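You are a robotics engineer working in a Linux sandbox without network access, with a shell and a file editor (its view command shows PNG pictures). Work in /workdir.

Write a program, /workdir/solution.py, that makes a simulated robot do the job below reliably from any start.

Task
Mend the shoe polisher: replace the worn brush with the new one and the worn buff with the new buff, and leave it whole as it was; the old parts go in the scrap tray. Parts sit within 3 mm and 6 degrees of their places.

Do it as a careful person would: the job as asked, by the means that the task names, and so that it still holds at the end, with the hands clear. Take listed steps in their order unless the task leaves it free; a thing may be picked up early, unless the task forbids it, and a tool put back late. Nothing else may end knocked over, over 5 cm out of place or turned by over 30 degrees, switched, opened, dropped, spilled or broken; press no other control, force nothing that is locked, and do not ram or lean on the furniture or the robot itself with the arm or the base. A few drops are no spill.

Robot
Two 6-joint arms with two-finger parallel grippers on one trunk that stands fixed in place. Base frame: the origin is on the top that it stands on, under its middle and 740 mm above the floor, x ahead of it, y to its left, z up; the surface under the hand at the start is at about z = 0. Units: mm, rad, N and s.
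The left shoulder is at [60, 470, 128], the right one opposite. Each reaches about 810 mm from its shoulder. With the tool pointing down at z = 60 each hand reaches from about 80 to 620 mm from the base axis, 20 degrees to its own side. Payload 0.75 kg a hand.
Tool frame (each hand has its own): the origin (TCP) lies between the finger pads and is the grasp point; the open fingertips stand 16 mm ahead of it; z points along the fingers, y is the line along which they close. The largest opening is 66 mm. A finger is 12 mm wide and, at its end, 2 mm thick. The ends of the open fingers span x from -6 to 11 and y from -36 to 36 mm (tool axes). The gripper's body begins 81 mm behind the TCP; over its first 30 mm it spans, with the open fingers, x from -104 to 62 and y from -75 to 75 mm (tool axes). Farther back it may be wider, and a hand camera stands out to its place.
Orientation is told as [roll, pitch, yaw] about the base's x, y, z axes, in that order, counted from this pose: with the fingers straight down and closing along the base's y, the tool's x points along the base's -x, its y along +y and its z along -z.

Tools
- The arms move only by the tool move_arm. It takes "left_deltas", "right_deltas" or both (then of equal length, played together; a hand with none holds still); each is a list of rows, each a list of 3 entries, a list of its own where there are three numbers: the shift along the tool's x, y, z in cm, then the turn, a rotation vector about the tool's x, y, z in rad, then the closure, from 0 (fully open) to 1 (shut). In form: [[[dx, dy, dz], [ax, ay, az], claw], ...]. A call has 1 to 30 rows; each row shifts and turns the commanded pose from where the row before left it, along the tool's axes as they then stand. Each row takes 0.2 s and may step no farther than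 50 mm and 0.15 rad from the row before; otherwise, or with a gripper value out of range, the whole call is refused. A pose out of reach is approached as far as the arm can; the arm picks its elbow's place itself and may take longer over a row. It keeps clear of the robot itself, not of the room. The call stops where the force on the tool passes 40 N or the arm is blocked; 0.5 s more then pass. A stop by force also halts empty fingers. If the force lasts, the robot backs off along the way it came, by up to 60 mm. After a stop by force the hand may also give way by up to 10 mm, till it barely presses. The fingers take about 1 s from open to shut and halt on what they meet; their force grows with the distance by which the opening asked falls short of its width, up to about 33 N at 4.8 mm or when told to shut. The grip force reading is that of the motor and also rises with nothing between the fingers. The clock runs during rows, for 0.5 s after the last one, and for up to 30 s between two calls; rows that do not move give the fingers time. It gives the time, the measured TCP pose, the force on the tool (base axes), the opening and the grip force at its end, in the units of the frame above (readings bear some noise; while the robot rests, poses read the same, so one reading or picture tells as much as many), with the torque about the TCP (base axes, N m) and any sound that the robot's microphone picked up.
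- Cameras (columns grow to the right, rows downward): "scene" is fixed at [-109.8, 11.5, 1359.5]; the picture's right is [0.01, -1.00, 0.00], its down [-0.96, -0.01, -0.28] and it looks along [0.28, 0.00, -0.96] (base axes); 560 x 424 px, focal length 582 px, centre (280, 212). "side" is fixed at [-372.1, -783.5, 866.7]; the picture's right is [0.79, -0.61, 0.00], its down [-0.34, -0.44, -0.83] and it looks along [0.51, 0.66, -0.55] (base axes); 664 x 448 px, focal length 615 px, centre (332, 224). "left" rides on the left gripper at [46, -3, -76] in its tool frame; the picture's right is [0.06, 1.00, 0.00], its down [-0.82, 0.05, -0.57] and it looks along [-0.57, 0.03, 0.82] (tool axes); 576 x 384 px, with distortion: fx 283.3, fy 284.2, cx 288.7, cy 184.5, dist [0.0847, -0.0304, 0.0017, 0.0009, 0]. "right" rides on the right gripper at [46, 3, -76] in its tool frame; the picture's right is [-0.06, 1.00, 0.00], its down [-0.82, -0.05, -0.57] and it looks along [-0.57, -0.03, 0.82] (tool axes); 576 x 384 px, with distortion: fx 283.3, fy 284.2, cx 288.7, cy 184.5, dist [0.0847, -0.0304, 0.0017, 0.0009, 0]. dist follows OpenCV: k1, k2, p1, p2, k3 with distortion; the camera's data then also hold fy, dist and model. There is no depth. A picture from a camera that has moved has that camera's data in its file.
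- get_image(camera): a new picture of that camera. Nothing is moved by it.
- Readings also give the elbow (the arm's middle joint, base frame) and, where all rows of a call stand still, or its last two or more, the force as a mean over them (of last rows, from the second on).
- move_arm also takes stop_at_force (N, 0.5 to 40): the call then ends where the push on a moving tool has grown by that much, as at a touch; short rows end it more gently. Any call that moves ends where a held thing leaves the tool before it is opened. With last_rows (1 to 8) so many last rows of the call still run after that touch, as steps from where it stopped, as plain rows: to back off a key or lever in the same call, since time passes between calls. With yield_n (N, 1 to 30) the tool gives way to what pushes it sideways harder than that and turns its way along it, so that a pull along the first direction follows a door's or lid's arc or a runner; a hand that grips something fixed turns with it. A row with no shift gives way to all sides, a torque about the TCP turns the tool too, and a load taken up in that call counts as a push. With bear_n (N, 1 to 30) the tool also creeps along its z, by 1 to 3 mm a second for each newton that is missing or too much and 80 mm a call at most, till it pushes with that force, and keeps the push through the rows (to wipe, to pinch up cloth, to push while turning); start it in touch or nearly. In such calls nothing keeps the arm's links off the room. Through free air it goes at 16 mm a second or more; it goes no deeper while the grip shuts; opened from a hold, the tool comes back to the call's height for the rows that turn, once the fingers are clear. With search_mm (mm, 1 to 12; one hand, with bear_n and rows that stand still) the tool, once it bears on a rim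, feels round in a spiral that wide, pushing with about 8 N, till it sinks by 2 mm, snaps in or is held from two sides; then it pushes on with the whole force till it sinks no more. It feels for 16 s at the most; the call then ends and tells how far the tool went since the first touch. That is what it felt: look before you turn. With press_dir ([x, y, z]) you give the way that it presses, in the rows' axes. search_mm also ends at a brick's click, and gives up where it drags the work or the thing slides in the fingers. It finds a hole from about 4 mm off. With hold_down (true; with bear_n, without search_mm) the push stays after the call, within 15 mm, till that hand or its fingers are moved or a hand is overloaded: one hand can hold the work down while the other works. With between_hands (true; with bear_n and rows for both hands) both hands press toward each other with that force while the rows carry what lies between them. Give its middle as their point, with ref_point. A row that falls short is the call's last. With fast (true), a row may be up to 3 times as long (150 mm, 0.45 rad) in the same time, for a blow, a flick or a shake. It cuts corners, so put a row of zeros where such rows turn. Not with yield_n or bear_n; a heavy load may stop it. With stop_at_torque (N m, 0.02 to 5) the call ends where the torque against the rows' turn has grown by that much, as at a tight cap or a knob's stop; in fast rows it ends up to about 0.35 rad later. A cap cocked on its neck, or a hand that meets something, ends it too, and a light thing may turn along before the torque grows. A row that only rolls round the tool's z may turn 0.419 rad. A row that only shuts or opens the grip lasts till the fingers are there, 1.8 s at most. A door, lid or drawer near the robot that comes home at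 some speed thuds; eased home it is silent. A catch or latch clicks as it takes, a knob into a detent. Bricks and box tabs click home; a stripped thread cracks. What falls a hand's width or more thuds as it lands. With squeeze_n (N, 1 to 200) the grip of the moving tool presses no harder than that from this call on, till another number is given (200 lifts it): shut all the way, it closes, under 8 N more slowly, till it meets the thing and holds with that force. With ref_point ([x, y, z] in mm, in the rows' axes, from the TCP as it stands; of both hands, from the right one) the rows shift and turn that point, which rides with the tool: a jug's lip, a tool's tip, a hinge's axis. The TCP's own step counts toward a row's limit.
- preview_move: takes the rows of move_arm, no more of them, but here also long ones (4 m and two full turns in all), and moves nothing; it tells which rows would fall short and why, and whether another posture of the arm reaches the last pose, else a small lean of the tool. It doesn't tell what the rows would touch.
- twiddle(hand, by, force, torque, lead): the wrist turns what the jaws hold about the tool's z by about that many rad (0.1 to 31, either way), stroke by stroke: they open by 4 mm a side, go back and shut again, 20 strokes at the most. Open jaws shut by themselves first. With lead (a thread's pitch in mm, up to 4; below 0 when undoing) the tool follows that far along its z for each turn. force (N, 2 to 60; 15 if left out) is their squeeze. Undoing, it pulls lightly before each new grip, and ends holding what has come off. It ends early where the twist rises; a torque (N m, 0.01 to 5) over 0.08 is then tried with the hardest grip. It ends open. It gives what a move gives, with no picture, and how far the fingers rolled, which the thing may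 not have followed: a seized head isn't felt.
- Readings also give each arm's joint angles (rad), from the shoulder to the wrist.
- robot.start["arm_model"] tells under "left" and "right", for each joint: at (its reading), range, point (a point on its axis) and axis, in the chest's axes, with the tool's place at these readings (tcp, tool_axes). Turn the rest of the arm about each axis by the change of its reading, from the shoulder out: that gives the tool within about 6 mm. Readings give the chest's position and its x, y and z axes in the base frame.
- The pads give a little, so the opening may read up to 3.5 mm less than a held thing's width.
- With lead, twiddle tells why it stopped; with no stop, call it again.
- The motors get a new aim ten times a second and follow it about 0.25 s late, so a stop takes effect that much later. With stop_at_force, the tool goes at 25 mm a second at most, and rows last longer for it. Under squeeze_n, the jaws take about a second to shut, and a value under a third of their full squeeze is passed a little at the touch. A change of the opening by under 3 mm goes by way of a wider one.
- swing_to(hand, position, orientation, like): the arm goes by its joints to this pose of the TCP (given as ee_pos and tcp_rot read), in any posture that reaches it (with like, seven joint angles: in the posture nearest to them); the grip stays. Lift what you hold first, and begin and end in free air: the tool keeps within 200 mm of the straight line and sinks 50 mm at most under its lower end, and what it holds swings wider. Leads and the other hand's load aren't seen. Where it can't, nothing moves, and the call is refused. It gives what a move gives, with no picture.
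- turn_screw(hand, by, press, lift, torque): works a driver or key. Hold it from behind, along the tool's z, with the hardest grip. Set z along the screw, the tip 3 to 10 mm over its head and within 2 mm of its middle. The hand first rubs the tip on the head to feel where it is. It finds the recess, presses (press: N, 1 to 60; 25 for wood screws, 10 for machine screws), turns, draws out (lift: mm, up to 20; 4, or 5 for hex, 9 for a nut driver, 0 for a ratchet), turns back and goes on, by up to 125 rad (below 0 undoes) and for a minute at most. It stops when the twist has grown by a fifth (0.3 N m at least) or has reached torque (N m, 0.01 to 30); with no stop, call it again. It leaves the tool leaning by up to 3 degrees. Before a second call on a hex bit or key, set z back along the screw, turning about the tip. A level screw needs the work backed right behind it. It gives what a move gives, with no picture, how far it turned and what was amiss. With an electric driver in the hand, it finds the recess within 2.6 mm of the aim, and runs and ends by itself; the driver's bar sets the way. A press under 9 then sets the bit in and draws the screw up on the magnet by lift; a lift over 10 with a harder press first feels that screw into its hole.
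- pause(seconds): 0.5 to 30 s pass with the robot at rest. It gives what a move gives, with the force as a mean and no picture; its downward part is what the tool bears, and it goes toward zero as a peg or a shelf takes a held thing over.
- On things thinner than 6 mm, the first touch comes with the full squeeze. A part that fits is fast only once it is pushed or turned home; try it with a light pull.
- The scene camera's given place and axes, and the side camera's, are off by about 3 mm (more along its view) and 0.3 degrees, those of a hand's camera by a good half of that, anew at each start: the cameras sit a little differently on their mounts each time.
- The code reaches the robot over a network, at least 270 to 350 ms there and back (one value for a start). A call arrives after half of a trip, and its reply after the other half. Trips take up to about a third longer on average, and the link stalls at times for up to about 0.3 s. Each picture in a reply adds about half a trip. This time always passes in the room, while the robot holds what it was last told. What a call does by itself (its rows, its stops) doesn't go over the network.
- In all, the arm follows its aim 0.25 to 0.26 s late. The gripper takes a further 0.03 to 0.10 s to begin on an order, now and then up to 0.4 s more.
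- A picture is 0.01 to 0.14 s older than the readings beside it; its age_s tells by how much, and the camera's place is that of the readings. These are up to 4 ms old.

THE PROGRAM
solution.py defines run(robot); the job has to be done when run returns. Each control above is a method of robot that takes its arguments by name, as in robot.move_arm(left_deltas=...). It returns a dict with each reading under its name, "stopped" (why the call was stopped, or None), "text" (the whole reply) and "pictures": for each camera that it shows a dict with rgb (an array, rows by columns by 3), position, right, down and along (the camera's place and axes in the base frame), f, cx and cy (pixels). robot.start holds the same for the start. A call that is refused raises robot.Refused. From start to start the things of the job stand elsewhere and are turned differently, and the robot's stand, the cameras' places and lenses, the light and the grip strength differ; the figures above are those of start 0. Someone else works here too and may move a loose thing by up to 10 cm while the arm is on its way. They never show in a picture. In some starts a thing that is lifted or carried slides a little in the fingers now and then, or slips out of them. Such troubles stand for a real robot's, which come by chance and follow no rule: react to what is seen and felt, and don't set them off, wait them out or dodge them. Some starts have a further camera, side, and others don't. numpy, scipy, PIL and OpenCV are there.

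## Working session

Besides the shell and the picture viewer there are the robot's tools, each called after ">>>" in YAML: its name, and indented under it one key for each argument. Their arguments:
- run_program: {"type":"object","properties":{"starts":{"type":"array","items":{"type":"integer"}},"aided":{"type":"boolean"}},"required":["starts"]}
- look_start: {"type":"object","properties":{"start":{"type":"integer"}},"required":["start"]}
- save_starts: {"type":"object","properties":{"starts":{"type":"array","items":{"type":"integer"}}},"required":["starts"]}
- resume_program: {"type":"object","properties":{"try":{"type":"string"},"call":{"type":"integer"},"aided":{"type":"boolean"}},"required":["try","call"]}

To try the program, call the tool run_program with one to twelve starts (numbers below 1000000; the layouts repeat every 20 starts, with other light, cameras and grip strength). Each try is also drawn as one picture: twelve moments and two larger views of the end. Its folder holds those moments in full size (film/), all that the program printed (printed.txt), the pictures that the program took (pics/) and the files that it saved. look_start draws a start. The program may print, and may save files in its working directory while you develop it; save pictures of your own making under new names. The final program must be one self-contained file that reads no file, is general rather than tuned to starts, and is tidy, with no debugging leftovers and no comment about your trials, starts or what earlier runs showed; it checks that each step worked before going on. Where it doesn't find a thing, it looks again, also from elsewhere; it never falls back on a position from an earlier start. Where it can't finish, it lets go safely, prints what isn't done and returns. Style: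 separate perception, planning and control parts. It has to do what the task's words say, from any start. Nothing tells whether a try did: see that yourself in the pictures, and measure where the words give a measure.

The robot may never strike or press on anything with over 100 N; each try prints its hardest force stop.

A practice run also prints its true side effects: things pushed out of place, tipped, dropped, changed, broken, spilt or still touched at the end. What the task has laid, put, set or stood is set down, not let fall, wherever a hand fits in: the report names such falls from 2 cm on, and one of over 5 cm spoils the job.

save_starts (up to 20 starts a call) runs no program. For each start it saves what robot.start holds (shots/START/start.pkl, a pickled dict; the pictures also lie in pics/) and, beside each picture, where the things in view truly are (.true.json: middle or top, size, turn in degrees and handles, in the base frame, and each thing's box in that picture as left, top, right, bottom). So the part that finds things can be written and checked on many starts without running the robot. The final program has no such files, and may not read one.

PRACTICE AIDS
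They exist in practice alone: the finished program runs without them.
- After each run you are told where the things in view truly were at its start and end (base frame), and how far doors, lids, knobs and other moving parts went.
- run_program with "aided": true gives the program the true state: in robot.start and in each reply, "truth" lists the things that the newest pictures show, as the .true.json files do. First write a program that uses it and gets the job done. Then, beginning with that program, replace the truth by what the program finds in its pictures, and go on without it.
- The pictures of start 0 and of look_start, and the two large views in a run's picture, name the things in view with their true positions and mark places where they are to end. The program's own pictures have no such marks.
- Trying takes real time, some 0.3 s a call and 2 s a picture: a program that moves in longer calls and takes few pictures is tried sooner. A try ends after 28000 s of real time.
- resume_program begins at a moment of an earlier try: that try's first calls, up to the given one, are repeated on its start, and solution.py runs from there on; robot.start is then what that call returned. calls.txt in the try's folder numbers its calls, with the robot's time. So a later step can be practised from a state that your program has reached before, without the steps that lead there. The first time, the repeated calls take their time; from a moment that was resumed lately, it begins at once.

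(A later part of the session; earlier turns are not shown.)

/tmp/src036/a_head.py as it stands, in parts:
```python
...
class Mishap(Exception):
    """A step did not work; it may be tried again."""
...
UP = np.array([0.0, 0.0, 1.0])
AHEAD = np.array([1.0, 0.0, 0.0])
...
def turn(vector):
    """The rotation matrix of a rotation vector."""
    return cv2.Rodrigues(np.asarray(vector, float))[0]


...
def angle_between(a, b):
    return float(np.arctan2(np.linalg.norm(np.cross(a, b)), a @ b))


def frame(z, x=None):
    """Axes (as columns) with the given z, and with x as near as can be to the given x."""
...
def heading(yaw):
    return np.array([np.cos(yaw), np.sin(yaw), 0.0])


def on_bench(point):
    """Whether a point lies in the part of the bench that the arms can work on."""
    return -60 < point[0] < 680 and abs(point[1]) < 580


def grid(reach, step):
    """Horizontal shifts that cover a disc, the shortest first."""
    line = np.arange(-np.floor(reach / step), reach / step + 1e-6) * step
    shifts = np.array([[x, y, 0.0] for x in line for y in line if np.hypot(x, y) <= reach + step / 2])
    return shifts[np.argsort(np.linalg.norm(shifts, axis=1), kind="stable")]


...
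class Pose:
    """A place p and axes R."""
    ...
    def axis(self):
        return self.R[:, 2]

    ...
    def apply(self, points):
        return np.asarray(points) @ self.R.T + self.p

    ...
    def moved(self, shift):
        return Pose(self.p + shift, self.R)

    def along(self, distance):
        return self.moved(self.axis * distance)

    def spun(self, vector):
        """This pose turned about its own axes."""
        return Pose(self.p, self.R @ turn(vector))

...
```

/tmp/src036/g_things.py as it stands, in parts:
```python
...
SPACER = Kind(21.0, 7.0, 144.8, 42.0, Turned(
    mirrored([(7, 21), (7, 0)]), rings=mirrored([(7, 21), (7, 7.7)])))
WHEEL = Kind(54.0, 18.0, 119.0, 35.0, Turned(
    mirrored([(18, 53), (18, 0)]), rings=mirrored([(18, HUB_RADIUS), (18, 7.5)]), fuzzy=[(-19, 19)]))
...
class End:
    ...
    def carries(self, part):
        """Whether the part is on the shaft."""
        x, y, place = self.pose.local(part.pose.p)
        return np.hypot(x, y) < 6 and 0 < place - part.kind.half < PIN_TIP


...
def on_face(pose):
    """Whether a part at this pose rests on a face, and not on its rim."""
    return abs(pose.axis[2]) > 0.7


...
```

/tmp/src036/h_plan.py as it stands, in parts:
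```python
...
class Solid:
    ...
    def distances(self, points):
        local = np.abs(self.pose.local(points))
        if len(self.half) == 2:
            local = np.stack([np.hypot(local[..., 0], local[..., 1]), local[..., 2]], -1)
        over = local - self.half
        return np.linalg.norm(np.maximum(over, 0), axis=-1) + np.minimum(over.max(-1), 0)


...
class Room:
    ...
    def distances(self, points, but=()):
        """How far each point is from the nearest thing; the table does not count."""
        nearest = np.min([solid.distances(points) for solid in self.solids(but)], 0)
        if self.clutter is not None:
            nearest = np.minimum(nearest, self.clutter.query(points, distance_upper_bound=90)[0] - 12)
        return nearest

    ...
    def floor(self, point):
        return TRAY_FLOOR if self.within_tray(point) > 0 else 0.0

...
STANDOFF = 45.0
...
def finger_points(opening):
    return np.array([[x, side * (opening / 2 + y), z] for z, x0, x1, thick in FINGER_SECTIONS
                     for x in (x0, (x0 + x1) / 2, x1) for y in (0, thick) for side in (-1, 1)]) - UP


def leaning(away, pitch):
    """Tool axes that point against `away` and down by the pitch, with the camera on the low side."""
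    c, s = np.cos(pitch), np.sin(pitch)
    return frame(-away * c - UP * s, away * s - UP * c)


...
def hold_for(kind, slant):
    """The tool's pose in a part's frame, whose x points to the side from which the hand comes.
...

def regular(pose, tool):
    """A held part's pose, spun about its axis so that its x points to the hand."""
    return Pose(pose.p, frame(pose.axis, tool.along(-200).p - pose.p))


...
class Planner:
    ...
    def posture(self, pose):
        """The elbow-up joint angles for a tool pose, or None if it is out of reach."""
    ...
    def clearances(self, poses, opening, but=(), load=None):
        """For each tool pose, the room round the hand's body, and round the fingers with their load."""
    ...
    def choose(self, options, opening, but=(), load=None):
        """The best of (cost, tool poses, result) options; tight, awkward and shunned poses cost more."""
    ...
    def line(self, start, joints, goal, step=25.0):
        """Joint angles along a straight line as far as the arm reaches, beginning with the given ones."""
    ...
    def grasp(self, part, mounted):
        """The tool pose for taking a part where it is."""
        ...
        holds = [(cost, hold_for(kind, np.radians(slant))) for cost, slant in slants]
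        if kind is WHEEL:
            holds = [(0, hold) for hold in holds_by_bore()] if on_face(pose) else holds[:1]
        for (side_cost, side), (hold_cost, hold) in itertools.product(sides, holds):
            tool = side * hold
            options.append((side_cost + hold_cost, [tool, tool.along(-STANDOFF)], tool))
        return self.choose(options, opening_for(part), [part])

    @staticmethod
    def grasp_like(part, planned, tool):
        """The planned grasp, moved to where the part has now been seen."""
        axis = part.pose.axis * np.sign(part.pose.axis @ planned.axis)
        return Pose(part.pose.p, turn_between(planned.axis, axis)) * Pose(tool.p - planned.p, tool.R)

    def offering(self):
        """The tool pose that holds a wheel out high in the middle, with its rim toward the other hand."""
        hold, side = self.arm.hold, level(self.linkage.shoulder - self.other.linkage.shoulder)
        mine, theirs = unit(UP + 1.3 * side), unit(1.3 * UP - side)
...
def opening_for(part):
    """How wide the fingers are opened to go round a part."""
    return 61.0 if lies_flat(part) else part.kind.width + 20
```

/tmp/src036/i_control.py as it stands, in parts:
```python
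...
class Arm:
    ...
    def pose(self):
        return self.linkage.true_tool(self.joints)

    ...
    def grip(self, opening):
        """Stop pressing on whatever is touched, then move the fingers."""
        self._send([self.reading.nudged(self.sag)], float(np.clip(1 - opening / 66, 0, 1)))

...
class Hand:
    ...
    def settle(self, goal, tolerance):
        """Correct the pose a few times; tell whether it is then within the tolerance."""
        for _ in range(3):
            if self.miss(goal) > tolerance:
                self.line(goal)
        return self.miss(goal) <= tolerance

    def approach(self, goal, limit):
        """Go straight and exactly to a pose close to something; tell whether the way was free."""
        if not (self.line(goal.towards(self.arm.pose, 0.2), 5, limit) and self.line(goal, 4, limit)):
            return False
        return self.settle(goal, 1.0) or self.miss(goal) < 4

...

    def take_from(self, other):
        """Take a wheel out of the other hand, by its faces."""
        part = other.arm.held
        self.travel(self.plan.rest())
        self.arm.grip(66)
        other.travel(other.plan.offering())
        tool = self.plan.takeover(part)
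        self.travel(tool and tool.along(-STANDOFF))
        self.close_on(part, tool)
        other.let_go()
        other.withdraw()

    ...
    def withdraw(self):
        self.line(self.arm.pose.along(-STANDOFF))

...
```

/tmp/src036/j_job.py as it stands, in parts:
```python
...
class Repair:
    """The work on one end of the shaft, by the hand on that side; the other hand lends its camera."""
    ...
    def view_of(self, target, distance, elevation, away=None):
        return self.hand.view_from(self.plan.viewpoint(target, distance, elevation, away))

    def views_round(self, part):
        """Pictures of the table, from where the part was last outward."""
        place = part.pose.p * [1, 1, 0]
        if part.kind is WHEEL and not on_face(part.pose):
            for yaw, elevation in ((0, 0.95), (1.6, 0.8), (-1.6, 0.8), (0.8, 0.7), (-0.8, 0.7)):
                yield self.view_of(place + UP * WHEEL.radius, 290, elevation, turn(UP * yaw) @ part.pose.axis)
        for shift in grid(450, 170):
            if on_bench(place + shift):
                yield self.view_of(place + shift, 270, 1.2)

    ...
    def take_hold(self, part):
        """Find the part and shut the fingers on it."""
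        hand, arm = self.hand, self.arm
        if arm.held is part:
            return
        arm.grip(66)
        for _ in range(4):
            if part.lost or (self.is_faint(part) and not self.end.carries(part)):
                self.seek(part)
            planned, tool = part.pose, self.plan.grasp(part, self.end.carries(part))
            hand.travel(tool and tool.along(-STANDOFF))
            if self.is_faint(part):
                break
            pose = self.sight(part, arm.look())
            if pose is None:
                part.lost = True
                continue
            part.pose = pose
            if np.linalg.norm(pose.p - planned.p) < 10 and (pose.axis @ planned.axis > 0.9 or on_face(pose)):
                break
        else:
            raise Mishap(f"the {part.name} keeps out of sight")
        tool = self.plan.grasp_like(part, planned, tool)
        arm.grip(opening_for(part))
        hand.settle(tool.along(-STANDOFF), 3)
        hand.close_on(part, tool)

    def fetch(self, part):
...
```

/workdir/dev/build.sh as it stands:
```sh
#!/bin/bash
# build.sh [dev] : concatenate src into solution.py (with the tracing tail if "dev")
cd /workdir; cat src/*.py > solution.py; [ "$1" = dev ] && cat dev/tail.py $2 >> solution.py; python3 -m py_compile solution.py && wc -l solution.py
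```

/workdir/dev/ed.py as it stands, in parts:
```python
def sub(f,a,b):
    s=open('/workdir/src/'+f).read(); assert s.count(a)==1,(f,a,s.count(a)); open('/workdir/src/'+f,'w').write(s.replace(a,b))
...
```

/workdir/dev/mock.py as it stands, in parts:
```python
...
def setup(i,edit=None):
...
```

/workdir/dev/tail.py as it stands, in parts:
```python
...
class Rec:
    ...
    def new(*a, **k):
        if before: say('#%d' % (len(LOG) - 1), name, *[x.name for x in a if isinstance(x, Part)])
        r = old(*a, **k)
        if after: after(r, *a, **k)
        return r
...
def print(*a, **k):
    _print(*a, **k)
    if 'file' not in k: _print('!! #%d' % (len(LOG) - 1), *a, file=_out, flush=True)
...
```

```bash
cd /workdir && cat dev/mock.py; cat dev/s3.py; cat dev/fault.py; cat src/g_things.py; grep -n "FINGER_SECTIONS" -A4 src/*.py | head -30; grep -n "!!" -B12 -A8 runs/037_start290119/trace.txt | cut -c1-220
```

```text
# kinematic mock: planning on all layouts with perfect perception
exec(open('/workdir/dev/sh.py').read())
class Mock:
    Refused=type('Refused',(Exception,),{})
    def __init__(s,st):
        s.start=st; s.k={n:Linkage(st,n) for n in('left','right')}; s.q={n:s.k[n].zero.copy() for n in s.k}; s.w={n:66. for n in s.k}
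        s.cmd={n:s.k[n].unfold(s.q[n])[0] for n in s.k}; s.job=None; s.rows=0; s.calls=0; s.path=[]
    def move_arm(s,left_deltas=None,right_deltas=None,**kw):
        n='left' if left_deltas else 'right'; s.calls+=1
        for d,a,c in left_deltas or right_deltas:
            p=s.cmd[n]; s.cmd[n]=Pose(p.p+p.R@np.array(d)*10,p.R@turn(a)); s.q[n]=s.k[n].solve(s.cmd[n],s.q[n]); s.rows+=1
            s.path.append((n,s.q[n].copy()))
        w=66*(1-c)
        if c==1:
            part=min(s.job.room.parts,key=lambda t:np.linalg.norm(t.pose.p-s.cmd[n].p)-(0 if t is not s.job.hands[n=='right'].arm.held else 999)-(43 if t.kind is WHEEL else 0)+(99 if t.kind is WHEEL and abs(t.pose.local(s.cmd[n].p)[2])>10 else 0)); w=part.kind.width-1
        s.w[n]=w; r={'stopped':None,'heard':'snap','left_contact_force':[0,0,0],'right_contact_force':[0,0,0]}
        for m in s.k:
            t=s.k[m].unfold(s.q[m])[0]; q=np.zeros(7); q[s.k[m].moving]=s.q[m]
            r.update({m+'_ee_pos':t.p,m+'_tcp_rot':Rotation.from_matrix(t.R@TOOL_DOWN).as_euler('xyz'),m+'_joint angles':q,m+'_grip_width':s.w[m]})
        return r
Arm.look=lambda s:None
Job.keep_up=lambda s:None
Job.look_from=lambda s,n:s.overview
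Repair.sight=lambda s,part,view:part.pose
Job.check_hold=lambda s,*a:True
Repair.watch_hold=lambda s:True
PLAY=PLAY*0
def setup(i,edit=None):
    st,T,V=shot(i); r=Mock(st); job=Job(r); r.job=job; room=job.room

    job.overview=V['scene']
    room.polisher=Pose(T['c'],frame([0,1,0]))
    tr=T.get('scrap tray',{'centre':T['c']*[1,1,0]+[170,0,15],'yaw':-90}); room.tray=Pose(tr['centre'],frame(heading(np.radians(tr['yaw']))))
    new={n:Part('new '+n,WHEEL,None,WHEEL_FIGURES[c]) for n,c in(('brush','brown'),('buff','yellow'))}
    for p in new.values(): place_in_cradle(p,Pose(T[p.name]['centre'],frame(heading(np.radians(T[p.name]['yaw']+90)))))
    if edit: edit(room,new)
    job.set_up_ends(['brush','buff'],new)
    c=T['c']; room.note_clutter(np.array([[c[0]+253+0.54*z,c[1]+y,z] for z in range(20,266,20) for y in range(-190,191,20)]))
    for h in job.hands: job.rest(h)
    job.is_bare=lambda pts: bool(np.all(pts[:,1]<c[1]+470) and np.all(pts[:,0]<c[0]+240))
    return job,r
notes=[]
_sd=Hand.set_down
def sd(s,tool,floor):
    e=s.arm.pose.p-tool.p
    notes.append(("SLANT " if np.hypot(*e[:2])>20 else "")+"%s@%d,%d a%s q%s"%(s.arm.held.name.split()[-1][:3],tool.p[0],tool.p[1],(tool.axis[:2]*10).round().astype(int),s.arm.joints[3:].round(1))); return _sd(s,tool,floor)
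Hand.set_down=sd
if __name__=='__main__':
  for i in (map(int,sys.argv[1:]) if sys.argv[1:] else range(20)):
    t=time.time(); job,r=setup(i); notes.clear(); print('layout',i,job.room.polisher.p[:2],[e.new.pose.p[:2].round() for e in job.ends],'survey',[len(h.plan.survey_poses(e.pose)) for h,e in zip(job.hands,job.ends)])
    try:
        for e in job.ends: Repair(job,e).do()
    except (Failure,Mishap) as e: print('  FAILED',e)
    print('  ',r.calls,'calls',r.rows,'rows %.0fs'%(time.time()-t),' | '.join(notes),flush=True)


FAULTS = FAULT_LIST
class Faulty:
    """Opens the fingers once while the chosen part is carried."""
    def __init__(s, robot): s.robot = robot; s.start = robot.start; s.Refused = robot.Refused; s.arm = None; s.gone = 0.0; s.step = ''
    def __getattr__(s, n): return getattr(s.robot, n)
    def move_arm(s, **kw):
        arm = s.arm; key = arm and arm.side + '_deltas'
        if arm and s.fault and key in kw and arm.held is not None and arm.held is s.part and s.step == s.fault[2] and 'stop_at_force' not in kw:
            rows = kw[key]
            for k, row in enumerate(rows):
                s.gone += np.linalg.norm(row[0]) * 10
                if s.gone > s.fault[3]:
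                    s.fault = None; w = 1 - min(arm.held.kind.width + 14, 66) / 66
                    s.robot.move_arm(**{key: rows[:k] + [[r[0], r[1], w] for r in rows[k:k + 2]]})
                    s.robot.pause(seconds=1.0)
                    r = dict(s.robot.move_arm(**{key: [[[0, 0, 0], [0, 0, 0], 1.0]]})); r['stopped'] = "injected, row's line"
                    say('INJECTED', _f(arm.held.pose), 'w', r[arm.side + '_grip_width']); s.robot.pause(seconds=2.0)
                    for t in s.robot.get_image(camera='scene').get('truth') or []:
                        if 'centre' in t and s.word in t['name']: say('   truth', t['name'], t['centre'], 'yaw', t['yaw'], 'tilt', t.get('tilt'))
                    return r
        return s.robot.move_arm(**kw)
def scenario(robot):
    f = Faulty(robot); job = Job(f); job.take_stock()
    n = int(round(abs(sum(robot.start['left_ee_pos']) + sum(robot.start['right_ee_pos'])) * 10))
    f.fault = FAULTS[n]; say('FAULT', f.fault)
    end = job.ends[f.fault[0]]; rep = Repair(job, end); f.arm = rep.arm; f.part = getattr(end, f.fault[1])
    f.word = {'cap': 'cap', 'spacer': 'spacer'}.get(f.fault[1], f.part.name)
    old = rep.persist
    def persist(step, part): f.step = step.__name__; return old(step, part)
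    rep.persist = persist
    try: rep.do(); print('DONE')
    except (Failure, Mishap) as e: print('FAILED', e)
    job.stand_clear()
_run = scenario
# fault.py "{start: (end, part, step, mm)}" : dev build that drops a part once
import sys,pickle,os
D={}
for k,v in eval(sys.argv[1]).items():
    s=pickle.load(open(f'/workdir/shots/{k}/start.pkl','rb')); D[int(round(abs(sum(s['left_ee_pos'])+sum(s['right_ee_pos']))*10))]=v
assert len(D)==len(eval(sys.argv[1]))
open('/tmp/scen.py','w').write('\nFAULT_LIST = %r\n'%D+open('/workdir/dev/s3.py').read()); os.system('bash /workdir/dev/build.sh dev /tmp/scen.py')


# =============================================================================
# Perception: the things of the job
# =============================================================================
AXIS_HEIGHT = 95.0
SHOULDER, PIN_TIP = 152.6, 166.3
"""Places on the shaft are told as distances from the polisher's middle."""
CRADLED_HEIGHT, HUB_RADIUS = 62.5, 22.0
TRAY_HALF = np.array([15.0, 67.5, 145.0])
TRAY_FLOOR = 4.0


class Kind:
    """A kind of part; its z axis points outward on the shaft, and seat is the place of its middle."""

    def __init__(self, radius, half, seat, width, body):
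        self.radius, self.half, self.seat, self.width, self.body = radius, half, seat, width, body
        self.skin = np.vstack([circle(radius, 0)] + [drum_corners(r, -half, half) for r in np.arange(radius, 0, -16)])

    def short_of(self, place):
        """How far the part is from its seat when its inner face is at this place on the shaft."""
        return place + self.half - self.seat

    def depth_below(self, pose):
        """How far the part reaches below its middle at this pose."""
        rise = abs(pose.axis[2])
        return self.half * rise + self.radius * np.sqrt(max(1 - rise ** 2, 0))


def mirrored(corners):
    return [(-z, radius) for z, radius in corners[::-1]] + corners


CAP = Kind(14.0, 12.0, 164.3, 28.0, Turned(
    [(-12, 0), (-12, 13.9), (10.7, 13.9), (12, 12.7), (12, 0)], red=True))
SPACER = Kind(21.0, 7.0, 144.8, 42.0, Turned(
    mirrored([(7, 21), (7, 0)]), rings=mirrored([(7, 21), (7, 7.7)])))
WHEEL = Kind(54.0, 18.0, 119.0, 35.0, Turned(
    mirrored([(18, 53), (18, 0)]), rings=mirrored([(18, HUB_RADIUS), (18, 7.5)]), fuzzy=[(-19, 19)]))
MOTOR = [(52, 49.9), (66, 43.5), (75, 29.4), (75, 12), (95, 12), (95, 24), (100.7, 24)]
BARE_POLISHER = Turned(
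    mirrored(MOTOR + [(100.7, 5.9), (SHOULDER, 5.9), (SHOULDER, 3.9), (PIN_TIP, 3.9), (PIN_TIP, 0)]),
    rings=mirrored([(50.3, 50.2)]))
WHOLE_POLISHER = Turned(
    mirrored(MOTOR + [(100.7, 54), (137, 54), (137, 21), (152, 21), (152, 13.9), (174.7, 13.9),
                      (176, 12.7), (176, 0)]),
    rings=mirrored([(50.3, 50.2)]), fuzzy=[(-138, -100), (100, 138)])


class Part:
    """A loose part and where it was last seen or left."""

    def __init__(self, name, kind, pose, figure=None):
        self.name, self.kind, self.pose, self.figure = name, kind, pose, figure
        self.cradle, self.lost, self.dropped = None, False, False


class End:
    """One end of the shaft with its parts; the frame's z points outward from the polisher's middle."""

    def __init__(self, name, pose, new):
        self.name, self.pose, self.new = name, pose, new
        self.worn = Part("worn " + name, WHEEL, pose.along(WHEEL.seat))
        self.spacer = Part(name + " spacer", SPACER, pose.along(SPACER.seat))
        self.cap = Part(name + " cap", CAP, pose.along(CAP.seat))

    def place_of(self, pose):
        return self.pose.local(pose.p)[2]

    def carries(self, part):
        """Whether the part is on the shaft."""
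        x, y, place = self.pose.local(part.pose.p)
        return np.hypot(x, y) < 6 and 0 < place - part.kind.half < PIN_TIP


def find_polisher(views, guess):
    """The polisher's exact pose, its z axis pointing to the robot's left."""
    fit = locate(views, WHOLE_POLISHER, [guess.moved(UP * dz) for dz in (-3, 0, 3)], 20,
                 [4, 8, 8, 0.03, 0.01, 0.01], UP)
    axis = fit.pose.axis * np.sign(fit.pose.axis[1])
    return Fit(Pose(fit.pose.p, frame(axis)), fit.score, fit.length)


def rim_lightness(views, wheel):
    """How light the top of a wheel's rim looks beside the table; bristles are lighter than a worn buff."""
    angles = np.linspace(-0.6, 0.6, 15)
    rim = wheel.apply([[52 * np.cos(a), 52 * np.sin(a), z] for a in angles for z in range(-10, 11, 4)])
    shares = []
    for view in views:
        shown = view.shows(rim)
        if shown.mean() > 0.7 and view.coloured("table").sum() > 2000:
            light = view.sample(view.tones, view.project(rim[shown])[None])[0, :, 0]
            shares.append(np.percentile(light, 85) / np.median(view.tones[..., 0][view.coloured("table")]))
    return float(np.median(shares)) if shares else 0.0


def find_on_shaft(views, end, part, screens):
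    """A part that sits somewhere on the shaft."""
    places = np.arange(part.kind.seat - 2, PIN_TIP + part.kind.half, 3.0)
    guesses = [end.pose.along(place) for place in places]
    fits = [refine(views, part.kind.body, guess, guess, [0.7, 0.7, 4, 0.02, 0.02, 0.01], screens)
            for guess in guesses]
    return max(fits, key=lambda fit: fit.score)


def find_in_hand(view, kind, expected, screens=()):
    """A held part, which may have slid along the finger pads or tipped between them.

    The y axis of the expected pose of a cap or spacer is the line along which the fingers close.
    """
    if kind is WHEEL:
        return locate([view], kind.body, [expected], 25, [15, 15, 0.5, 0.02, 0.02, 0.01],
                      expected.axis, screens, expected)
    guesses = [expected.moved(view.pose.axis * depth) for depth in (0, -4, 4, -8, 8)]
    slid = locate([view], kind.body, guesses, 10, [3, 0.8, 3, 0.02, 0.02, 0.01], None, screens, expected)
    guesses = [guess.spun([0, tip, 0]) for guess in guesses for tip in (-0.17, 0.17, -0.35, 0.35)]
    tipped = locate([view], kind.body, guesses, 10, [6, 0.8, 6, 0.02, 0.2, 0.01], None, screens, expected)
    return tipped if tipped.score > slid.score + 0.05 else slid


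def resting_poses(kind, point, floor):
    """The ways in which a part can rest with its middle over the point."""
    place = np.array([point[0], point[1], floor])
    standing = Pose(place + UP * kind.half, np.eye(3))
    yaws = np.arange(8) * np.pi / 8
    return [standing] + [Pose(place + UP * kind.radius, frame(heading(yaw))) for yaw in yaws]


def on_face(pose):
    """Whether a part at this pose rests on a face, and not on its rim."""
    return abs(pose.axis[2]) > 0.7


def lies_flat(part):
    """Whether the part is a wheel on its face, which can only be taken by its bore and its rim."""
    return part.kind is WHEEL and on_face(part.pose)


def settled(kind, pose):
    """The pose in which a part that was let go on the table comes to rest."""
    axis = UP * np.sign(pose.axis[2]) if on_face(pose) else level(pose.axis)
    ground = Pose(pose.p * [1, 1, 0], frame(axis))
    return ground.moved(UP * kind.depth_below(ground))


def resting_slack(pose):
    """How a resting part may move without leaving its support."""
    return [8, 8, 0.8, 0.02, 0.02, 0.01] if on_face(pose) else [0.8, 8, 8, 0.3, 0.02, 0.01]


def facing(view, pose):
    """The cosine between a part's axis and the direction from it to the camera."""
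    return float(unit(view.pose.p - pose.p) @ pose.axis)


def closed_end_out(view, cap):
    """A cap's pose with its axis pointing to the closed end; the open end shows a dark bore."""
    near = cap if facing(view, cap) > 0 else cap.flipped()
    circles = near.apply([circle(1.5, CAP.half), circle(9, CAP.half)])
    if facing(view, near) < 0.25 or not view.shows(circles[0]).all():
        return cap
    middle, ring = np.median(view.sample(view.tones, view.project(circles))[..., 0], axis=1)
    return near.flipped() if middle < 0.65 * ring else near


def find_resting(views, kind, guesses, reach, screens):
    """A part that rests within reach of one of the guesses."""
    best = Fit(guesses[0], 0.0, 0.0)
    for standing in (True, False):
        alike = [guess for guess in guesses if on_face(guess) == standing]
        if alike:
            fit = locate(views, kind.body, alike, reach, resting_slack(alike[0]), UP, screens)
            best = max(best, fit, key=lambda entry: entry.score)
    if kind is CAP:
        best.pose = closed_end_out(views[-1], best.pose)
    return best


def find_strays(view, kind, floor, screens):
    """The fits of a cap or spacer anywhere in the picture, the best first; floor gives the height of the ground."""
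    edges = cv2.blur(view.edge_maps().max(0), (9, 9)) * (view.covered == 0)
    starts = []
    for v, u in itertools.product(range(24, view.height, 48), range(24, view.width, 48)):
        place = view.at_height([[u, v]], kind.half)[0]
        size = view.pixel_size(place)
        if on_bench(place) and size < 1.6 and edges[v - 24:v + 24, u - 24:u + 24].max() > 0.2:
            starts += sweep(view, kind.body, resting_poses(kind, place, floor(place)), 30 * size, UP, screens, 2)
    fits = [refine([view], kind.body, start, start, resting_slack(start), screens) for start in starts]
    return sorted(fits, key=lambda fit: -fit.score)


def ovals(image):
    """The outlines of the image's even patches that have the shape of an ellipse."""
    shapes = []
    for patch in cv2.MSER_create(3, 100, 15000).detectRegions(cv2.GaussianBlur(image, (0, 0), 1).astype(np.uint8))[0]:
        hull = cv2.convexHull(patch)[:, 0]
        if len(hull) < 10:
            continue
        (middle, sizes, _), area = cv2.fitEllipse(hull), cv2.contourArea(hull)
        shape = np.array([*middle, *sizes])
        if abs(area / (np.pi / 4 * sizes[0] * sizes[1] + 1) - 1) < 0.06 and len(patch) > 0.75 * area:
            if all(np.abs(shape - other).max() > 3 for other in shapes):
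                shapes.append(shape)
                yield hull


def find_wheels(views, screens):
    """The fits of wheels at any tilt, the best first; the last view must show their wooden hubs."""
    view, fits = views[-1], []
    red, _, blue = cv2.split(view.rgb * (view.covered == 0)[..., None])
    for outline in itertools.chain(ovals(np.maximum(red - 0.7 * blue, 0)), ovals(blue)):
        for hub in disc_poses(view, outline, HUB_RADIUS):
            start = hub.along(-WHEEL.half)
            if on_bench(start.p) and -25 < start.p[2] - WHEEL.depth_below(start) < 70:
                fits.append(refine(views, WHEEL.body, start, start, [15, 15, 15, 0.15, 0.15, 0.01], screens))
    return sorted(fits, key=lambda fit: -fit.score)


def figure_of(view, wheel):
    """The figure of the new wheel whose colour this wheel has, or None if it is a worn one."""
    face = wheel.apply(np.vstack([circle(radius, WHEEL.half, 24) for radius in (30, 37, 44)]))
    pixels = view.project(face[view.shows(face)]).round().astype(int)
    for colour, figure in WHEEL_FIGURES.items():
        if view.coloured(colour)[pixels[:, 1], pixels[:, 0]].sum() > 0.4 * len(pixels):
            return figure
    return None
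src/b_view.py:4:FINGER_SECTIONS = [(17, -4, 10, 2), (1, -7, 14.5, 6.5), (-15, -10, 19, 11), (-30, -15, 23.5, 16.5),
src/b_view.py-5-                   (-45, -20, 28, 22), (-60, -22, 30, 24)]
src/b_view.py-6-"""A finger's cross-sections: tool z, least and greatest tool x, thickness."""
src/b_view.py-7-
src/b_view.py-8-WOOD = np.array([0.07, -0.24])
--
src/b_view.py:43:                                for z, x0, x1, thick in FINGER_SECTIONS
src/b_view.py-44-                                for x in (x0, x1) for y in (0, thick)])
src/b_view.py-45-            seen = self.pose.local(self.tool.apply(corners))
src/b_view.py-46-            pixels = seen[:, :2] / np.maximum(seen[:, 2:], 8.0) * self.focal + self.centre
src/b_view.py-47-            cv2.fillConvexPoly(self.covered, cv2.convexHull(pixels.astype(np.int32)), 1)
--
src/h_plan.py:94:    return np.array([[x, side * (opening / 2 + y), z] for z, x0, x1, thick in FINGER_SECTIONS
src/h_plan.py-95-                     for x in (x0, (x0 + x1) / 2, x1) for y in (0, thick) for side in (-1, 1)]) - UP
src/h_plan.py-96-
src/h_plan.py-97-
src/h_plan.py-98-def leaning(away, pitch):
108-      #210 r lim 8 F [-0.2, -0.2, 4.4] w 41.0 
109-    set_down P[  72.5 -171.7   13.1] a[30. 16. 94.] gap -0.7 q [ 2.   0.1  2.4 -1.1  0.9 -0.9]
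110-    rest #213 fit 0.78 L467 P[  71.  -172.6    7. ] a[ -0.  -0. 100.] d[-1.5 -0.8 -0. ] 0.3deg
111-#213 make_way new buff
112-    way [0. 0. 0.]
113-#214 scrap worn buff
114-      #219 r lim 15 F [-0.3, -0.2, 1.5] w 55.1 
115-      #220 r lim 15 F [0.9, -0.4, 1.5] w 55.1 
116-    closed #221 worn buff w 33.5 miss [ 0.8 -1.   0.5] q [ 0.9  0.   1.8 -0.1  1.3  0.9]
117-      #222 r lim 30 F [2.9, 2.9, 0.4] w 33.5 
118-      #228 r lim 8 F [3.6, 3.7, 0.3] w 33.5 ['stopped in row 1 (right hand): FORCE']
119-      #229 r lim 8 F [0.2, 1.0, 1.3] w 33.5 
120:!! #230 Trying again: something lies under the worn buff.
121-#230 scrap worn buff
122-      #234 r lim 8 F [0.3, 1.0, 1.1] w 33.5 
123-      #235 r lim 8 F [-2.5, -2.5, 0.0] w 33.5 
124-    set_down P[413.9  90.3  55.2] a[ 15. -67. -72.] gap 0.9 q [0.8 0.8 1.  0.7 1.  0.2]
125-    rest #239 fit 0.82 L269 P[416.7  77.4  22.1] a[ -0.  -1. 100.] d[-15.4  -0.5   0.1] 0.3deg
126-#239 mount new buff
127-    figure yellow #244 fit 0.71 L6537 P[ 309.2 -339.6   62.5] a[-42.  91.   0.] [-4.  -3.6  0. ]
128-      #247 r lim 15 F [0.5, 0.5, 1.4] w 54.4 
```

```bash
cd /workdir && bash dev/build.sh && cat dev/sh.py | head -20 && cat > dev/gmap.py <<'E'
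# map of where a fallen spacer/cap can be grasped, and with what finger clearance
import sys
ARGS=sys.argv[1:]; sys.argv=sys.argv[:1]
src=open('/workdir/dev/mock.py').read().split("if __name__")[0]; exec(src)
def state(i,e):
    job,r=setup(i); end=job.ends[e]; rep=Repair(job,end)
    for step,part in((rep.make_way,end.new),(rep.park,end.cap),(rep.park,end.spacer),(rep.make_way,end.new),(rep.scrap,end.worn),(rep.mount,end.new)): step(part)
    return job,rep,end
def probe(job,rep,part,pose):
    part.pose=pose
    if job.room.distances(pose.apply(part.kind.skin),[part]).min()<0: return '  #'
    tool=rep.plan.grasp(part,False)
    if tool is None: return '  X'
    op=getattr(rep.plan,'gape',None) and rep.plan.gape(part,tool) or opening_for(part)
    b,f,l=rep.plan.clearances([tool,tool.along(-STANDOFF)],op,[part])
    return '%3d'%np.floor(f.min()) if f.min()<6 else '  .'
if __name__=='__main__':
    i,e,name=int(ARGS[0]),int(ARGS[1]),ARGS[2]; yaw=float(ARGS[3]) if ARGS[3:] else None
    job,rep,end=state(i,e); part=getattr(end,name); c=job.room.polisher.p; s=np.sign(end.pose.axis[1])
    if name=='cap': end.spacer.pose=end.pose.along(SPACER.seat)
    print('centre',c,'cap',end.cap.pose.p.round(),'cradle',end.new.cradle.p.round())
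    ys=range(0,240,12); print('    ',*['%3d'%y for y in ys],sep=''); t=time.time(); cells=[]
    for x in range(132,-133,-12):
        row=[]
        for y in ys:
            p=np.array([c[0]+x,c[1]+s*y,0]); p[2]=job.room.floor(p)
            row.append(probe(job,rep,part,Pose(p+UP*part.kind.half,np.eye(3)) if yaw is None else Pose(p+UP*part.kind.radius,frame(heading(np.radians(yaw))))))
        print('%4d'%x,*row,sep=''); cells+=row
    print('%.0fs'%(time.time()-t),'X',cells.count('  X'),'tight',sum(x.strip() in('-2','-1','0') for x in cells),'free',len(cells)-cells.count('  #'))
E
python3 dev/gmap.py 19 1 spacer
```

```text
2137 solution.py
exec(open('/workdir/dev/vt.py').read())
def shot(i):
    st=pickle.load(open(f'/workdir/shots/{i}/start.pkl','rb')); T={}
    for c in('scene','side','left','right'):
        try: d=json.load(open(f'/workdir/shots/{i}/pics/000_{c}.true.json'))
        except: continue
        for t in (d if isinstance(d,list) else d['things']):
            if 'centre' in t: T[t['name']]=t
    T['c']=np.array(T['worn brush']['centre'])-[0,119,0] if 'worn brush' in T else np.array(T['worn buff']['centre'])+[0,119,0]
    V={}
    for c,p in st['pictures'].items():
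        if c in('left','right'):
            k=Linkage(st,c); V[c]=View(p,k,k.zero,66)
        else: V[c]=View(p,Stand(p))
    return st,T,V
centre [285. -75.  95.] cap [ 175. -251.   12.] cradle [ 307. -340.   13.]
      0 12 24 36 48 60 72 84 96108120132144156168180192204216228
 132  #  #  #  #  #  # -1  #  .  .  .  .  .  .  .  .  .  .  .  .
 120  #  #  #  #  #  #  #  #  .  .  .  .  .  .  .  .  .  .  .  .
 108  #  #  #  #  #  #  #  # -2  .  .  .  .  .  .  .  .  .  .  4
  96  #  #  # -2 -1  # -1  # -1  4  .  .  .  .  .  .  .  .  .  .
  84  #  0  #  #  #  X  X -1 -1  .  .  .  .  .  .  .  .  1  .  4
  72  #  #  #  #  #  #  #  #  0  .  .  .  .  .  .  .  .  1  #  #
  60  #  #  #  #  #  #  #  #  X  0  .  .  .  .  .  .  3  #  #  #
  48  #  #  #  #  #  #  #  #  X  X  .  .  .  .  .  .  .  #  #  #
  36  #  #  #  #  #  #  #  #  X  X  X  X  .  .  .  .  .  #  #  #
  24  #  #  #  #  #  #  #  #  X  X  X  X  X  X  .  .  .  .  #  #
  12  #  #  #  #  #  #  #  #  X  X  X  X  X  X  .  .  .  .  #  #
   0  #  #  #  #  #  #  #  #  X  X  X  X  X  X  .  .  .  .  4  #
 -12  #  #  #  #  #  #  #  #  X  X  X  X  X  X  .  .  .  .  .  #
 -24  #  #  #  #  #  #  #  #  X  X  X  X  X  X  .  .  .  .  .  #
 -36  #  #  #  #  #  #  #  #  X  X  X  X  .  .  .  .  .  .  .  .
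 -48  #  #  #  #  #  #  #  #  X -1  .  .  .  .  .  .  .  .  .  .
 -60  #  #  #  #  #  #  #  #  X  4  .  .  .  .  .  .  .  .  .  .
 -72  #  #  #  #  #  #  #  #  .  .  .  .  .  .  .  .  .  .  .  .
 -84  5  5  X  X -1  .  .  .  .  .  .  .  .  #  #  #  #  .  .  .
 -96  .  .  .  .  .  .  .  .  .  .  .  3  #  #  #  #  #  #  .  .
-108  .  .  .  .  .  .  .  .  .  .  4 -2  #  #  #  #  #  #  .  .
-120  .  .  .  .  .  .  .  .  .  .  .  .  #  #  #  #  #  #  1  .
-132  .  .  .  .  .  .  .  .  .  .  .  .  .  #  #  #  #  3  3  .
20s X 47 tight 14 free 280
```

```bash
cd /workdir && cat > dev/gmap2.py <<'E'
import sys
ARGS=sys.argv[1:]
exec(open('/workdir/dev/gmap.py').read().split("if __name__=='__main__':\n    i,e")[0])
FLIP=Pose([0,0,0],np.diag([-1.,-1,1]))
def best(job,rep,part,pose,mirror,back,nowheel=False):
    part.pose=pose; kind=part.kind; plan=rep.plan
    if job.room.distances(pose.apply(part.kind.skin),[part]).min()<0: return '  #'
    holds=[hold_for(kind,np.radians(s)) for s in (40,30,20)]
    if mirror: holds+=[hold_for(kind,np.radians(s)).moved(UP*4*np.sin(np.radians(s)))*FLIP for s in (48,55)]
    if back: holds+=[h.moved(AHEAD*back) for h in holds]
    tools=[pose.spun(UP*yaw)*h for yaw in np.arange(32)*np.pi/16 for h in holds]
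    b,f,l=plan.clearances(tools+[t.along(-STANDOFF) for t in tools],kind.width+8,[part])
    b,f,l=[x.reshape(2,-1).min(0) for x in(b,f,l)]
    for k in np.argsort(-np.minimum(f,6)):
        if b[k]>=3 and l[k]>-1.5 and f[k]>=1 and plan.posture(tools[k]) is not None and plan.posture(tools[k].along(-STANDOFF)) is not None:
            return '%3d'%np.floor(f[k]) if f[k]<6 else '  .'
    return '  X'
i,e,name=int(ARGS[0]),int(ARGS[1]),ARGS[2]
job,rep,end=state(i,e); part=getattr(end,name); c=job.room.polisher.p; s=np.sign(end.pose.axis[1])
if name=='cap': end.spacer.pose=end.pose.along(SPACER.seat)
ys=range(84,170,12); out={x:'%4d'%x for x in range(72,-73,-12)}
for mirror,back,nowheel in((0,0,0),(1,0,0),(1,7,0),(0,0,1),(1,7,1)):
    end.new.lost=bool(nowheel)
    if name=='cap': end.spacer.lost=bool(nowheel)
    for x in out:
        for y in ys:
            p=np.array([c[0]+x,c[1]+s*y,0]); p[2]=job.room.floor(p)
            out[x]+=best(job,rep,part,Pose(p+UP*part.kind.half,np.eye(3)),mirror,back)
        out[x]+='  |'
print('    '+(''.join('%3d'%(y%100) for y in ys)+'  |')*5); print(*out.values(),sep='\n')
E
python3 dev/gmap2.py 19 1 spacer; python3 dev/gmap2.py 19 1 cap
```

```text
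     84 96  8 20 32 44 56 68  | 84 96  8 20 32 44 56 68  | 84 96  8 20 32 44 56 68  | 84 96  8 20 32 44 56 68  | 84 96  8 20 32 44 56 68  |
  72  #  .  .  .  .  .  .  .  |  #  .  .  .  .  .  .  .  |  #  .  .  .  .  .  .  .  |  #  .  .  .  .  .  .  .  |  #  .  .  .  .  .  .  .  |
  60  #  X  .  .  .  .  .  .  |  #  .  .  .  .  .  .  .  |  #  .  .  .  .  .  .  .  |  #  .  .  .  .  .  .  .  |  #  .  .  .  .  .  .  .  |
  48  #  X  X  .  .  .  .  .  |  #  X  .  .  .  .  .  .  |  #  .  .  .  .  .  .  .  |  #  X  .  .  .  .  .  .  |  #  .  .  .  .  .  .  .  |
  36  #  X  X  X  X  .  .  .  |  #  X  .  .  .  .  .  .  |  #  1  .  .  .  .  .  .  |  #  X  .  .  .  .  .  .  |  #  1  .  .  .  .  .  .  |
  24  #  X  X  X  X  X  4  .  |  #  X  .  .  .  .  .  .  |  #  X  .  .  .  .  .  .  |  #  X  .  .  .  .  .  .  |  #  1  .  .  .  .  .  .  |
  12  #  X  X  X  X  X  X  .  |  #  X  X  X  .  .  .  .  |  #  X  .  .  .  .  .  .  |  #  X  X  X  X  .  .  .  |  #  1  .  .  .  .  .  .  |
   0  #  X  X  X  X  X  X  .  |  #  X  X  X  X  X  X  .  |  #  X  X  X  X  X  .  .  |  #  X  X  X  X  .  .  .  |  #  1  .  .  .  .  .  .  |
 -12  #  X  X  X  X  X  X  .  |  #  X  X  X  X  X  .  .  |  #  X  1  .  .  .  .  .  |  #  X  X  2  2  .  .  .  |  #  1  .  .  .  .  .  .  |
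 -24  #  X  X  X  X  X  4  .  |  #  X  1  .  .  .  .  .  |  #  X  5  .  .  .  .  .  |  #  X  .  .  .  .  .  .  |  #  4  .  .  .  .  .  .  |
 -36  #  X  X  X  X  .  .  .  |  #  X  .  .  .  .  .  .  |  #  X  .  .  .  .  .  .  |  #  X  .  .  .  .  .  .  |  #  4  .  .  .  .  .  .  |
 -48  #  X  5  .  .  .  .  .  |  #  X  .  .  .  .  .  .  |  #  .  .  .  .  .  .  .  |  #  X  .  .  .  .  .  .  |  #  .  .  .  .  .  .  .  |
 -60  #  X  .  .  .  .  .  .  |  #  .  .  .  .  .  .  .  |  #  .  .  .  .  .  .  .  |  #  .  .  .  .  .  .  .  |  #  .  .  .  .  .  .  .  |
 -72  #  .  .  .  .  .  .  .  |  #  .  .  .  .  .  .  .  |  #  .  .  .  .  .  .  .  |  #  .  .  .  .  .  .  .  |  #  .  .  .  .  .  .  .  |
     84 96  8 20 32 44 56 68  | 84 96  8 20 32 44 56 68  | 84 96  8 20 32 44 56 68  | 84 96  8 20 32 44 56 68  | 84 96  8 20 32 44 56 68  |
  72  1  .  .  .  .  .  .  .  |  .  .  .  .  .  .  .  .  |  .  .  .  .  .  .  .  .  |  .  .  .  .  .  .  .  .  |  .  .  .  .  .  .  .  .  |
  60  #  X  .  .  .  .  .  .  |  #  .  .  .  .  .  .  .  |  #  .  .  .  .  .  .  .  |  #  2  .  .  .  .  .  .  |  #  .  .  .  .  .  .  .  |
  48  #  X  X  .  .  .  .  .  |  #  5  .  .  .  .  .  .  |  #  .  .  .  .  .  .  .  |  #  X  .  .  .  .  .  .  |  #  .  .  .  .  .  .  .  |
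  36  #  X  X  X  X  .  .  .  |  #  3  .  .  .  .  .  .  |  #  .  .  .  .  .  .  .  |  #  X  .  .  .  .  .  .  |  #  .  .  .  .  .  .  .  |
  24  #  X  X  X  X  X  .  .  |  #  X  .  .  .  .  .  .  |  #  .  .  .  .  .  .  .  |  #  X  .  .  .  .  .  .  |  #  .  .  .  .  .  .  .  |
  12  #  X  X  X  X  X  X  .  |  #  X  X  X  5  .  .  .  |  #  X  4  .  .  .  .  .  |  #  X  X  X  X  .  .  .  |  #  .  .  .  .  .  .  .  |
   0  #  X  X  X  X  X  X  .  |  #  X  X  X  X  .  .  .  |  #  X  X  X  X  .  .  .  |  #  X  X  X  X  3  .  .  |  #  .  .  .  .  .  .  .  |
 -12  #  X  X  X  X  X  X  .  |  #  X  X  X  5  .  .  .  |  #  X  5  .  .  .  .  .  |  #  X  X  X  5  .  .  .  |  #  .  .  .  .  .  .  .  |
 -24  #  X  X  X  X  X  .  .  |  #  2  .  .  .  .  .  .  |  #  .  .  .  .  .  .  .  |  #  X  .  .  .  .  .  .  |  #  .  .  .  .  .  .  .  |
 -36  #  X  X  X  X  .  .  .  |  #  3  .  .  .  .  .  .  |  #  .  .  .  .  .  .  .  |  #  2  .  .  .  .  .  .  |  #  .  .  .  .  .  .  .  |
 -48  #  X  .  .  .  .  .  .  |  #  5  .  .  .  .  .  .  |  #  .  .  .  .  .  .  .  |  #  2  .  .  .  .  .  .  |  #  .  .  .  .  .  .  .  |
 -60  #  5  .  .  .  .  .  .  |  #  .  .  .  .  .  .  .  |  #  .  .  .  .  .  .  .  |  #  5  .  .  .  .  .  .  |  #  .  .  .  .  .  .  .  |
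 -72  4  .  .  .  .  .  .  .  |  .  .  .  .  .  .  .  .  |  .  .  .  .  .  .  .  .  |  .  .  .  .  .  .  .  .  |  .  .  .  .  .  .  .  .  |
```

```bash
cd /workdir && python3 - <<'E'
import sys
sys.path.insert(0,'dev')
from ed import sub
f='h_plan.py'
sub(f,'''def regular(pose, tool):''','''def nips(point, away, depth):
    """Tool poses, each with its cost, whose fingertips come from a side and end so far beyond a point on the ground."""
    for cost, pitch, roll in ((0, 50, np.pi), (40, 65, np.pi), (80, 42, 0), (100, 35, 0)):
        tool = Pose(point - away * depth, leaning(away, np.radians(pitch))).spun(UP * roll)
        tips = finger_points(0)[:12] @ tool.R.T
        yield cost, tool.moved(UP * (2 - tips[:, 2].min()) - tips.mean(0) * [1, 1, 0])


def regular(pose, tool):''')
sub(f,'''    @staticmethod
    def grasp_like(''','''    def sliding(self, part):
        """The tool pose that nips a cap or spacer, and the shift that slides it along the ground into the open."""
        kind, pose, options = part.kind, part.pose, []
        point = pose.p * [1, 1, 0] + UP * self.room.floor(pose.p)
        skin = pose.apply(kind.skin)
        for yaw, length in itertools.product(np.arange(32) * np.pi / 16, (40, 70)):
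            away = heading(yaw)
            midway, free = (self.room.distances(skin + away * length * share, [part]).min() for share in (0.4, 1))
            askew = 0 if on_face(pose) else 200 * abs(np.sin(2 * angle_between(away, pose.axis)))
            for depth_cost, depth in ((0, 0.25), (50, -0.05), (200, -0.3)) if min(midway, free) > 0 else ():
                for cost, tool in nips(point, away, depth * kind.radius):
                    poses = [tool, tool.moved(away * length), tool.along(-STANDOFF)]
                    options.append((cost + depth_cost + askew + 6 * max(40 - free, 0), poses, (tool, away * length)))
        return self.choose(options, opening_to_nip(part), [part])

    def taking(self, part, mounted):
        """The tool pose for taking a part, with the shift that first frees it if it is hemmed in."""
        tool = self.grasp(part, mounted)
        if mounted or part.kind is WHEEL:
            return tool, None
        if tool and self.clearances([tool, tool.moved(UP * 20)], opening_for(part), [part])[1].min() > 3:
            return tool, None
        return self.sliding(part) or (tool, None)

    @staticmethod
    def grasp_like(''')
sub(f,'''else part.kind.width + 20
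''','''else part.kind.width + 20


def opening_to_nip(part):
    """The least opening of the fingers that surely goes round a cap or spacer."""
    return part.kind.width + (8 if on_face(part.pose) else 12)
''')
f='i_control.py'
sub(f,'''    def take_from(self, other):''','''    def slide_out(self, part, tool, shift):
        """From its standoff, nip a part, slide it along the ground and let it go."""
        arm, gape = self.arm, opening_to_nip(part)
        arm.grip(gape)
        self.settle(tool.along(-STANDOFF), 3)
        if self.approach(tool, 15):
            arm.grip(0)
            start = arm.pose
            if arm.opening > 8:
                self.line(start.moved(shift + UP), 5, limit=15, free=False)
                part.pose = part.pose.moved((arm.pose.p - start.p) * [1, 1, 0])
            arm.grip(gape)
        self.withdraw()

    def take_from(self, other):''')
f='j_job.py'
sub(f,"planned, tool = part.pose, self.plan.grasp(part, self.end.carries(part))","planned, (tool, shift) = part.pose, self.plan.taking(part, self.end.carries(part))")
sub(f,'''        tool = self.plan.grasp_like(part, planned, tool)
''','''        tool = self.plan.grasp_like(part, planned, tool)
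        if shift is not None:
            hand.slide_out(part, tool, shift)
            raise Mishap(f"the {part.name} was hemmed in")
''')
sub(f,'''        """Pictures of the table, from where the part was last outward."""
        place = part.pose.p * [1, 1, 0]
''','''        """Pictures of the table: where the part was last, under the shaft, and farther and farther out."""
        place, end = part.pose.p * [1, 1, 0], self.end.pose
''')
sub(f,'''        for shift in grid(450, 170):
            if on_bench(place + shift):
''','''        yield self.view_of(place, 270, 1.2)
        for yaw in (0.7, -0.7):
            yield self.view_of(end.along(WHEEL.seat).p * [1, 1, 0], 230, 0.65, turn(UP * yaw) @ end.axis)
        for shift in grid(450, 170)[1:]:
            if on_bench(place + shift):
''')
E
grep -n "def grid" -A8 src/a_head.py; grep -n "def on_bench" -A4 src/*.py; grep -n "def spun" -A4 src/a_head.py; grep -n "def apart" -A5 src/a_head.py; bash dev/build.sh; python3 - <<'E'
import re
s=open('/workdir/dev/gmap.py').read()
a=s.index("    tool=rep.plan.grasp(part,False)"); b=s.index("if __name__=='__main__':\n    i,e")
s=s[:a]+'''    tool,shift=rep.plan.taking(part,False)
    if tool is None: return '  X'
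    op=opening_for(part) if shift is None else opening_to_nip(part)
    b,f,l=rep.plan.clearances([tool,tool.along(-STANDOFF)],op,[part])
    if shift is not None:
        part.pose=pose.moved(shift); t2,s2=rep.plan.taking(part,False)
        mark='s' if t2 and s2 is None else 'S'
        return ('%3s'%(mark+'%d'%np.floor(f.min()))) if f.min()<3 else '  '+mark
    return '%3d'%np.floor(f.min()) if f.min()<3 else '  .'
'''+s[b:]
s=s.replace("range(0,240,12)","range(0,217,12)").replace("range(132,-133,-12)","range(96,-97,-12)")
open('/workdir/dev/gmap.py','w').write(s)
E
python3 dev/gmap.py 19 1 spacer > /tmp/g1 & python3 dev/gmap.py 19 1 cap 90 > /tmp/g2; wait; paste /tmp/g1 /tmp/g2
```

```text
87:def grid(reach, step):
88-    """Horizontal shifts that cover a disc, the shortest first."""
89-    line = np.arange(-np.floor(reach / step), reach / step + 1e-6) * step
90-    shifts = np.array([[x, y, 0.0] for x in line for y in line if np.hypot(x, y) <= reach + step / 2])
91-    return shifts[np.argsort(np.linalg.norm(shifts, axis=1), kind="stable")]
92-
93-
94-def circle(radius, z, count=16):
95-    return np.array([heading(angle) * radius + UP * z for angle in np.arange(count) * 2 * np.pi / count])
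src/a_head.py:82:def on_bench(point):
src/a_head.py-83-    """Whether a point lies in the part of the bench that the arms can work on."""
src/a_head.py-84-    return -60 < point[0] < 680 and abs(point[1]) < 580
src/a_head.py-85-
src/a_head.py-86-
135:    def spun(self, vector):
136-        """This pose turned about its own axes."""
137-        return Pose(self.p, self.R @ turn(vector))
138-
139-    def flipped(self):
149:    def apart(self, other):
150-        """How far a hand-sized thing moves between the two poses."""
151-        span = self.step_to(other)
152-        return max(np.linalg.norm(span[:3]), 60 * np.linalg.norm(span[3:]))
153-
154-    def towards(self, other, share):
2194 solution.py
centre [285. -75.  95.] cap [ 175. -251.   12.] cradle [ 307. -340.   13.]	centre [285. -75.  95.] cap [ 175. -251.   12.] cradle [ 307. -340.   13.]
      0 12 24 36 48 60 72 84 96108120132144156168180192204216	      0 12 24 36 48 60 72 84 96108120132144156168180192204216
  96  #  #  # -2 -1  # s0  #  s  .  .  .  .  .  .  .  .  .  .	  96  #  #  #  #  #  #  #s-2  s  s  .  .  .  .  .  .  .  .  s
  84  #  0  #  #  #  Xs-2s-2  s  .  .  .  .  .  .  .  .s-1  .	  84  #  #  #  X  X  XS-1 s1  s  s  s  s  s  s  .  .  .  s  s
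  72  #  #  #  #  #  #  #  #  s  s  .  .  .  .  .  .  .  s  #	  72  #  #  #  #  #  #  #  s  s  s  s  s  s  s  s  s  .  s  #
  60  #  #  #  #  #  #  #  #  s  s  .  .  .  .  .  .  .  #  #	  60  #  #  #  #  #  #  #  s S2  S  s  s  s  s  s  s  .s-1  #
  48  #  #  #  #  #  #  #  #  s  s  s  .  .  .  .  .  .  #  #	  48  #  #  #  #  #  #  #s-2  S  S  S  S  s  s  s S2  .  0  #
  36  #  #  #  #  #  #  #  #s-1  s  s  s  s  .  .  .  .  #  #	  36  #  #  #  #  #  #  #  X S2  S  S  S  S  s  s  ss-1  0  #
  24  #  #  #  #  #  #  #  #  s  s  s  s  s  s  .  .  .  .  #	  24  #  #  #  #  #  #  #  X  S  S  S  s  S  S  S  Ss-2  X  #
  12  #  #  #  #  #  #  #  #  X  s  s  s  s  s  .  .  .  .  #	  12  #  #  #  #  #  #  #  X  X S2  S  S  s s1  S  S S0  0 -1
   0  #  #  #  #  #  #  #  #  X  X  X  s  s  s  .  .  .  .  .	   0  #  #  #  #  #  #  #  X  X  X S2  S  S  S  S  s  .  Ss-1
 -12  #  #  #  #  #  #  #  #  X s1  s  s  s  s  .  .  .  .  .	 -12  #  #  #  #  #  #  #  XS-2  S  S  S  S s1  S  S  .  s s2
 -24  #  #  #  #  #  #  #  #s-1 s1  s  s  s  s  s  .  .  .  .	 -24  #  #  #  #  #  #  #  XS-2  S  S  S  s  S  S  S  .  .  s
 -36  #  #  #  #  #  #  #  #s-2  s  s  s  s  s  .  .  .  .  .	 -36  #  #  #  #  #  #  #  Xs-2  s  s  S  S  S  s  s  .  .  s
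 -48  #  #  #  #  #  #  #  #s-2  s  .  s  s  s  s  s  .  .  .	 -48  #  #  #  #  #  #  #s-2 s1  s  s  S  s  s  s  s  .  .  s
 -60  #  #  #  #  #  #  #  #  s  .  .  .  .  .  .  .  .  .  .	 -60  #  #  #  #  #  #  # s2  s  s  s  s  s  s  s  s  .  .  .
 -72  #  #  #  #  #  #  #  #  .  .  .  .  .  .  .  .  .  .  .	 -72  #  #  #  #  #  #  #  s  s  s  s  s  s  s  s  s  .  .  .
 -84  .  .  s  s  s  .  .  .  .  .  .  .  .  #  #  #  #  .  .	 -84  s  s  s  s  s  s  s  s  s  s  s  s  s  s  .  .  .  .  .
 -96  .  .  .  .  .  .  .  .  .  .  .  .  #  #  #  #  #  #  .	 -96  s  s  s  s  s  s  s  s  s  s  .  .  .  .  .  .  .  .  .
84s X 6 tight 3 free 191	173s X 14 tight 4 free 217
```

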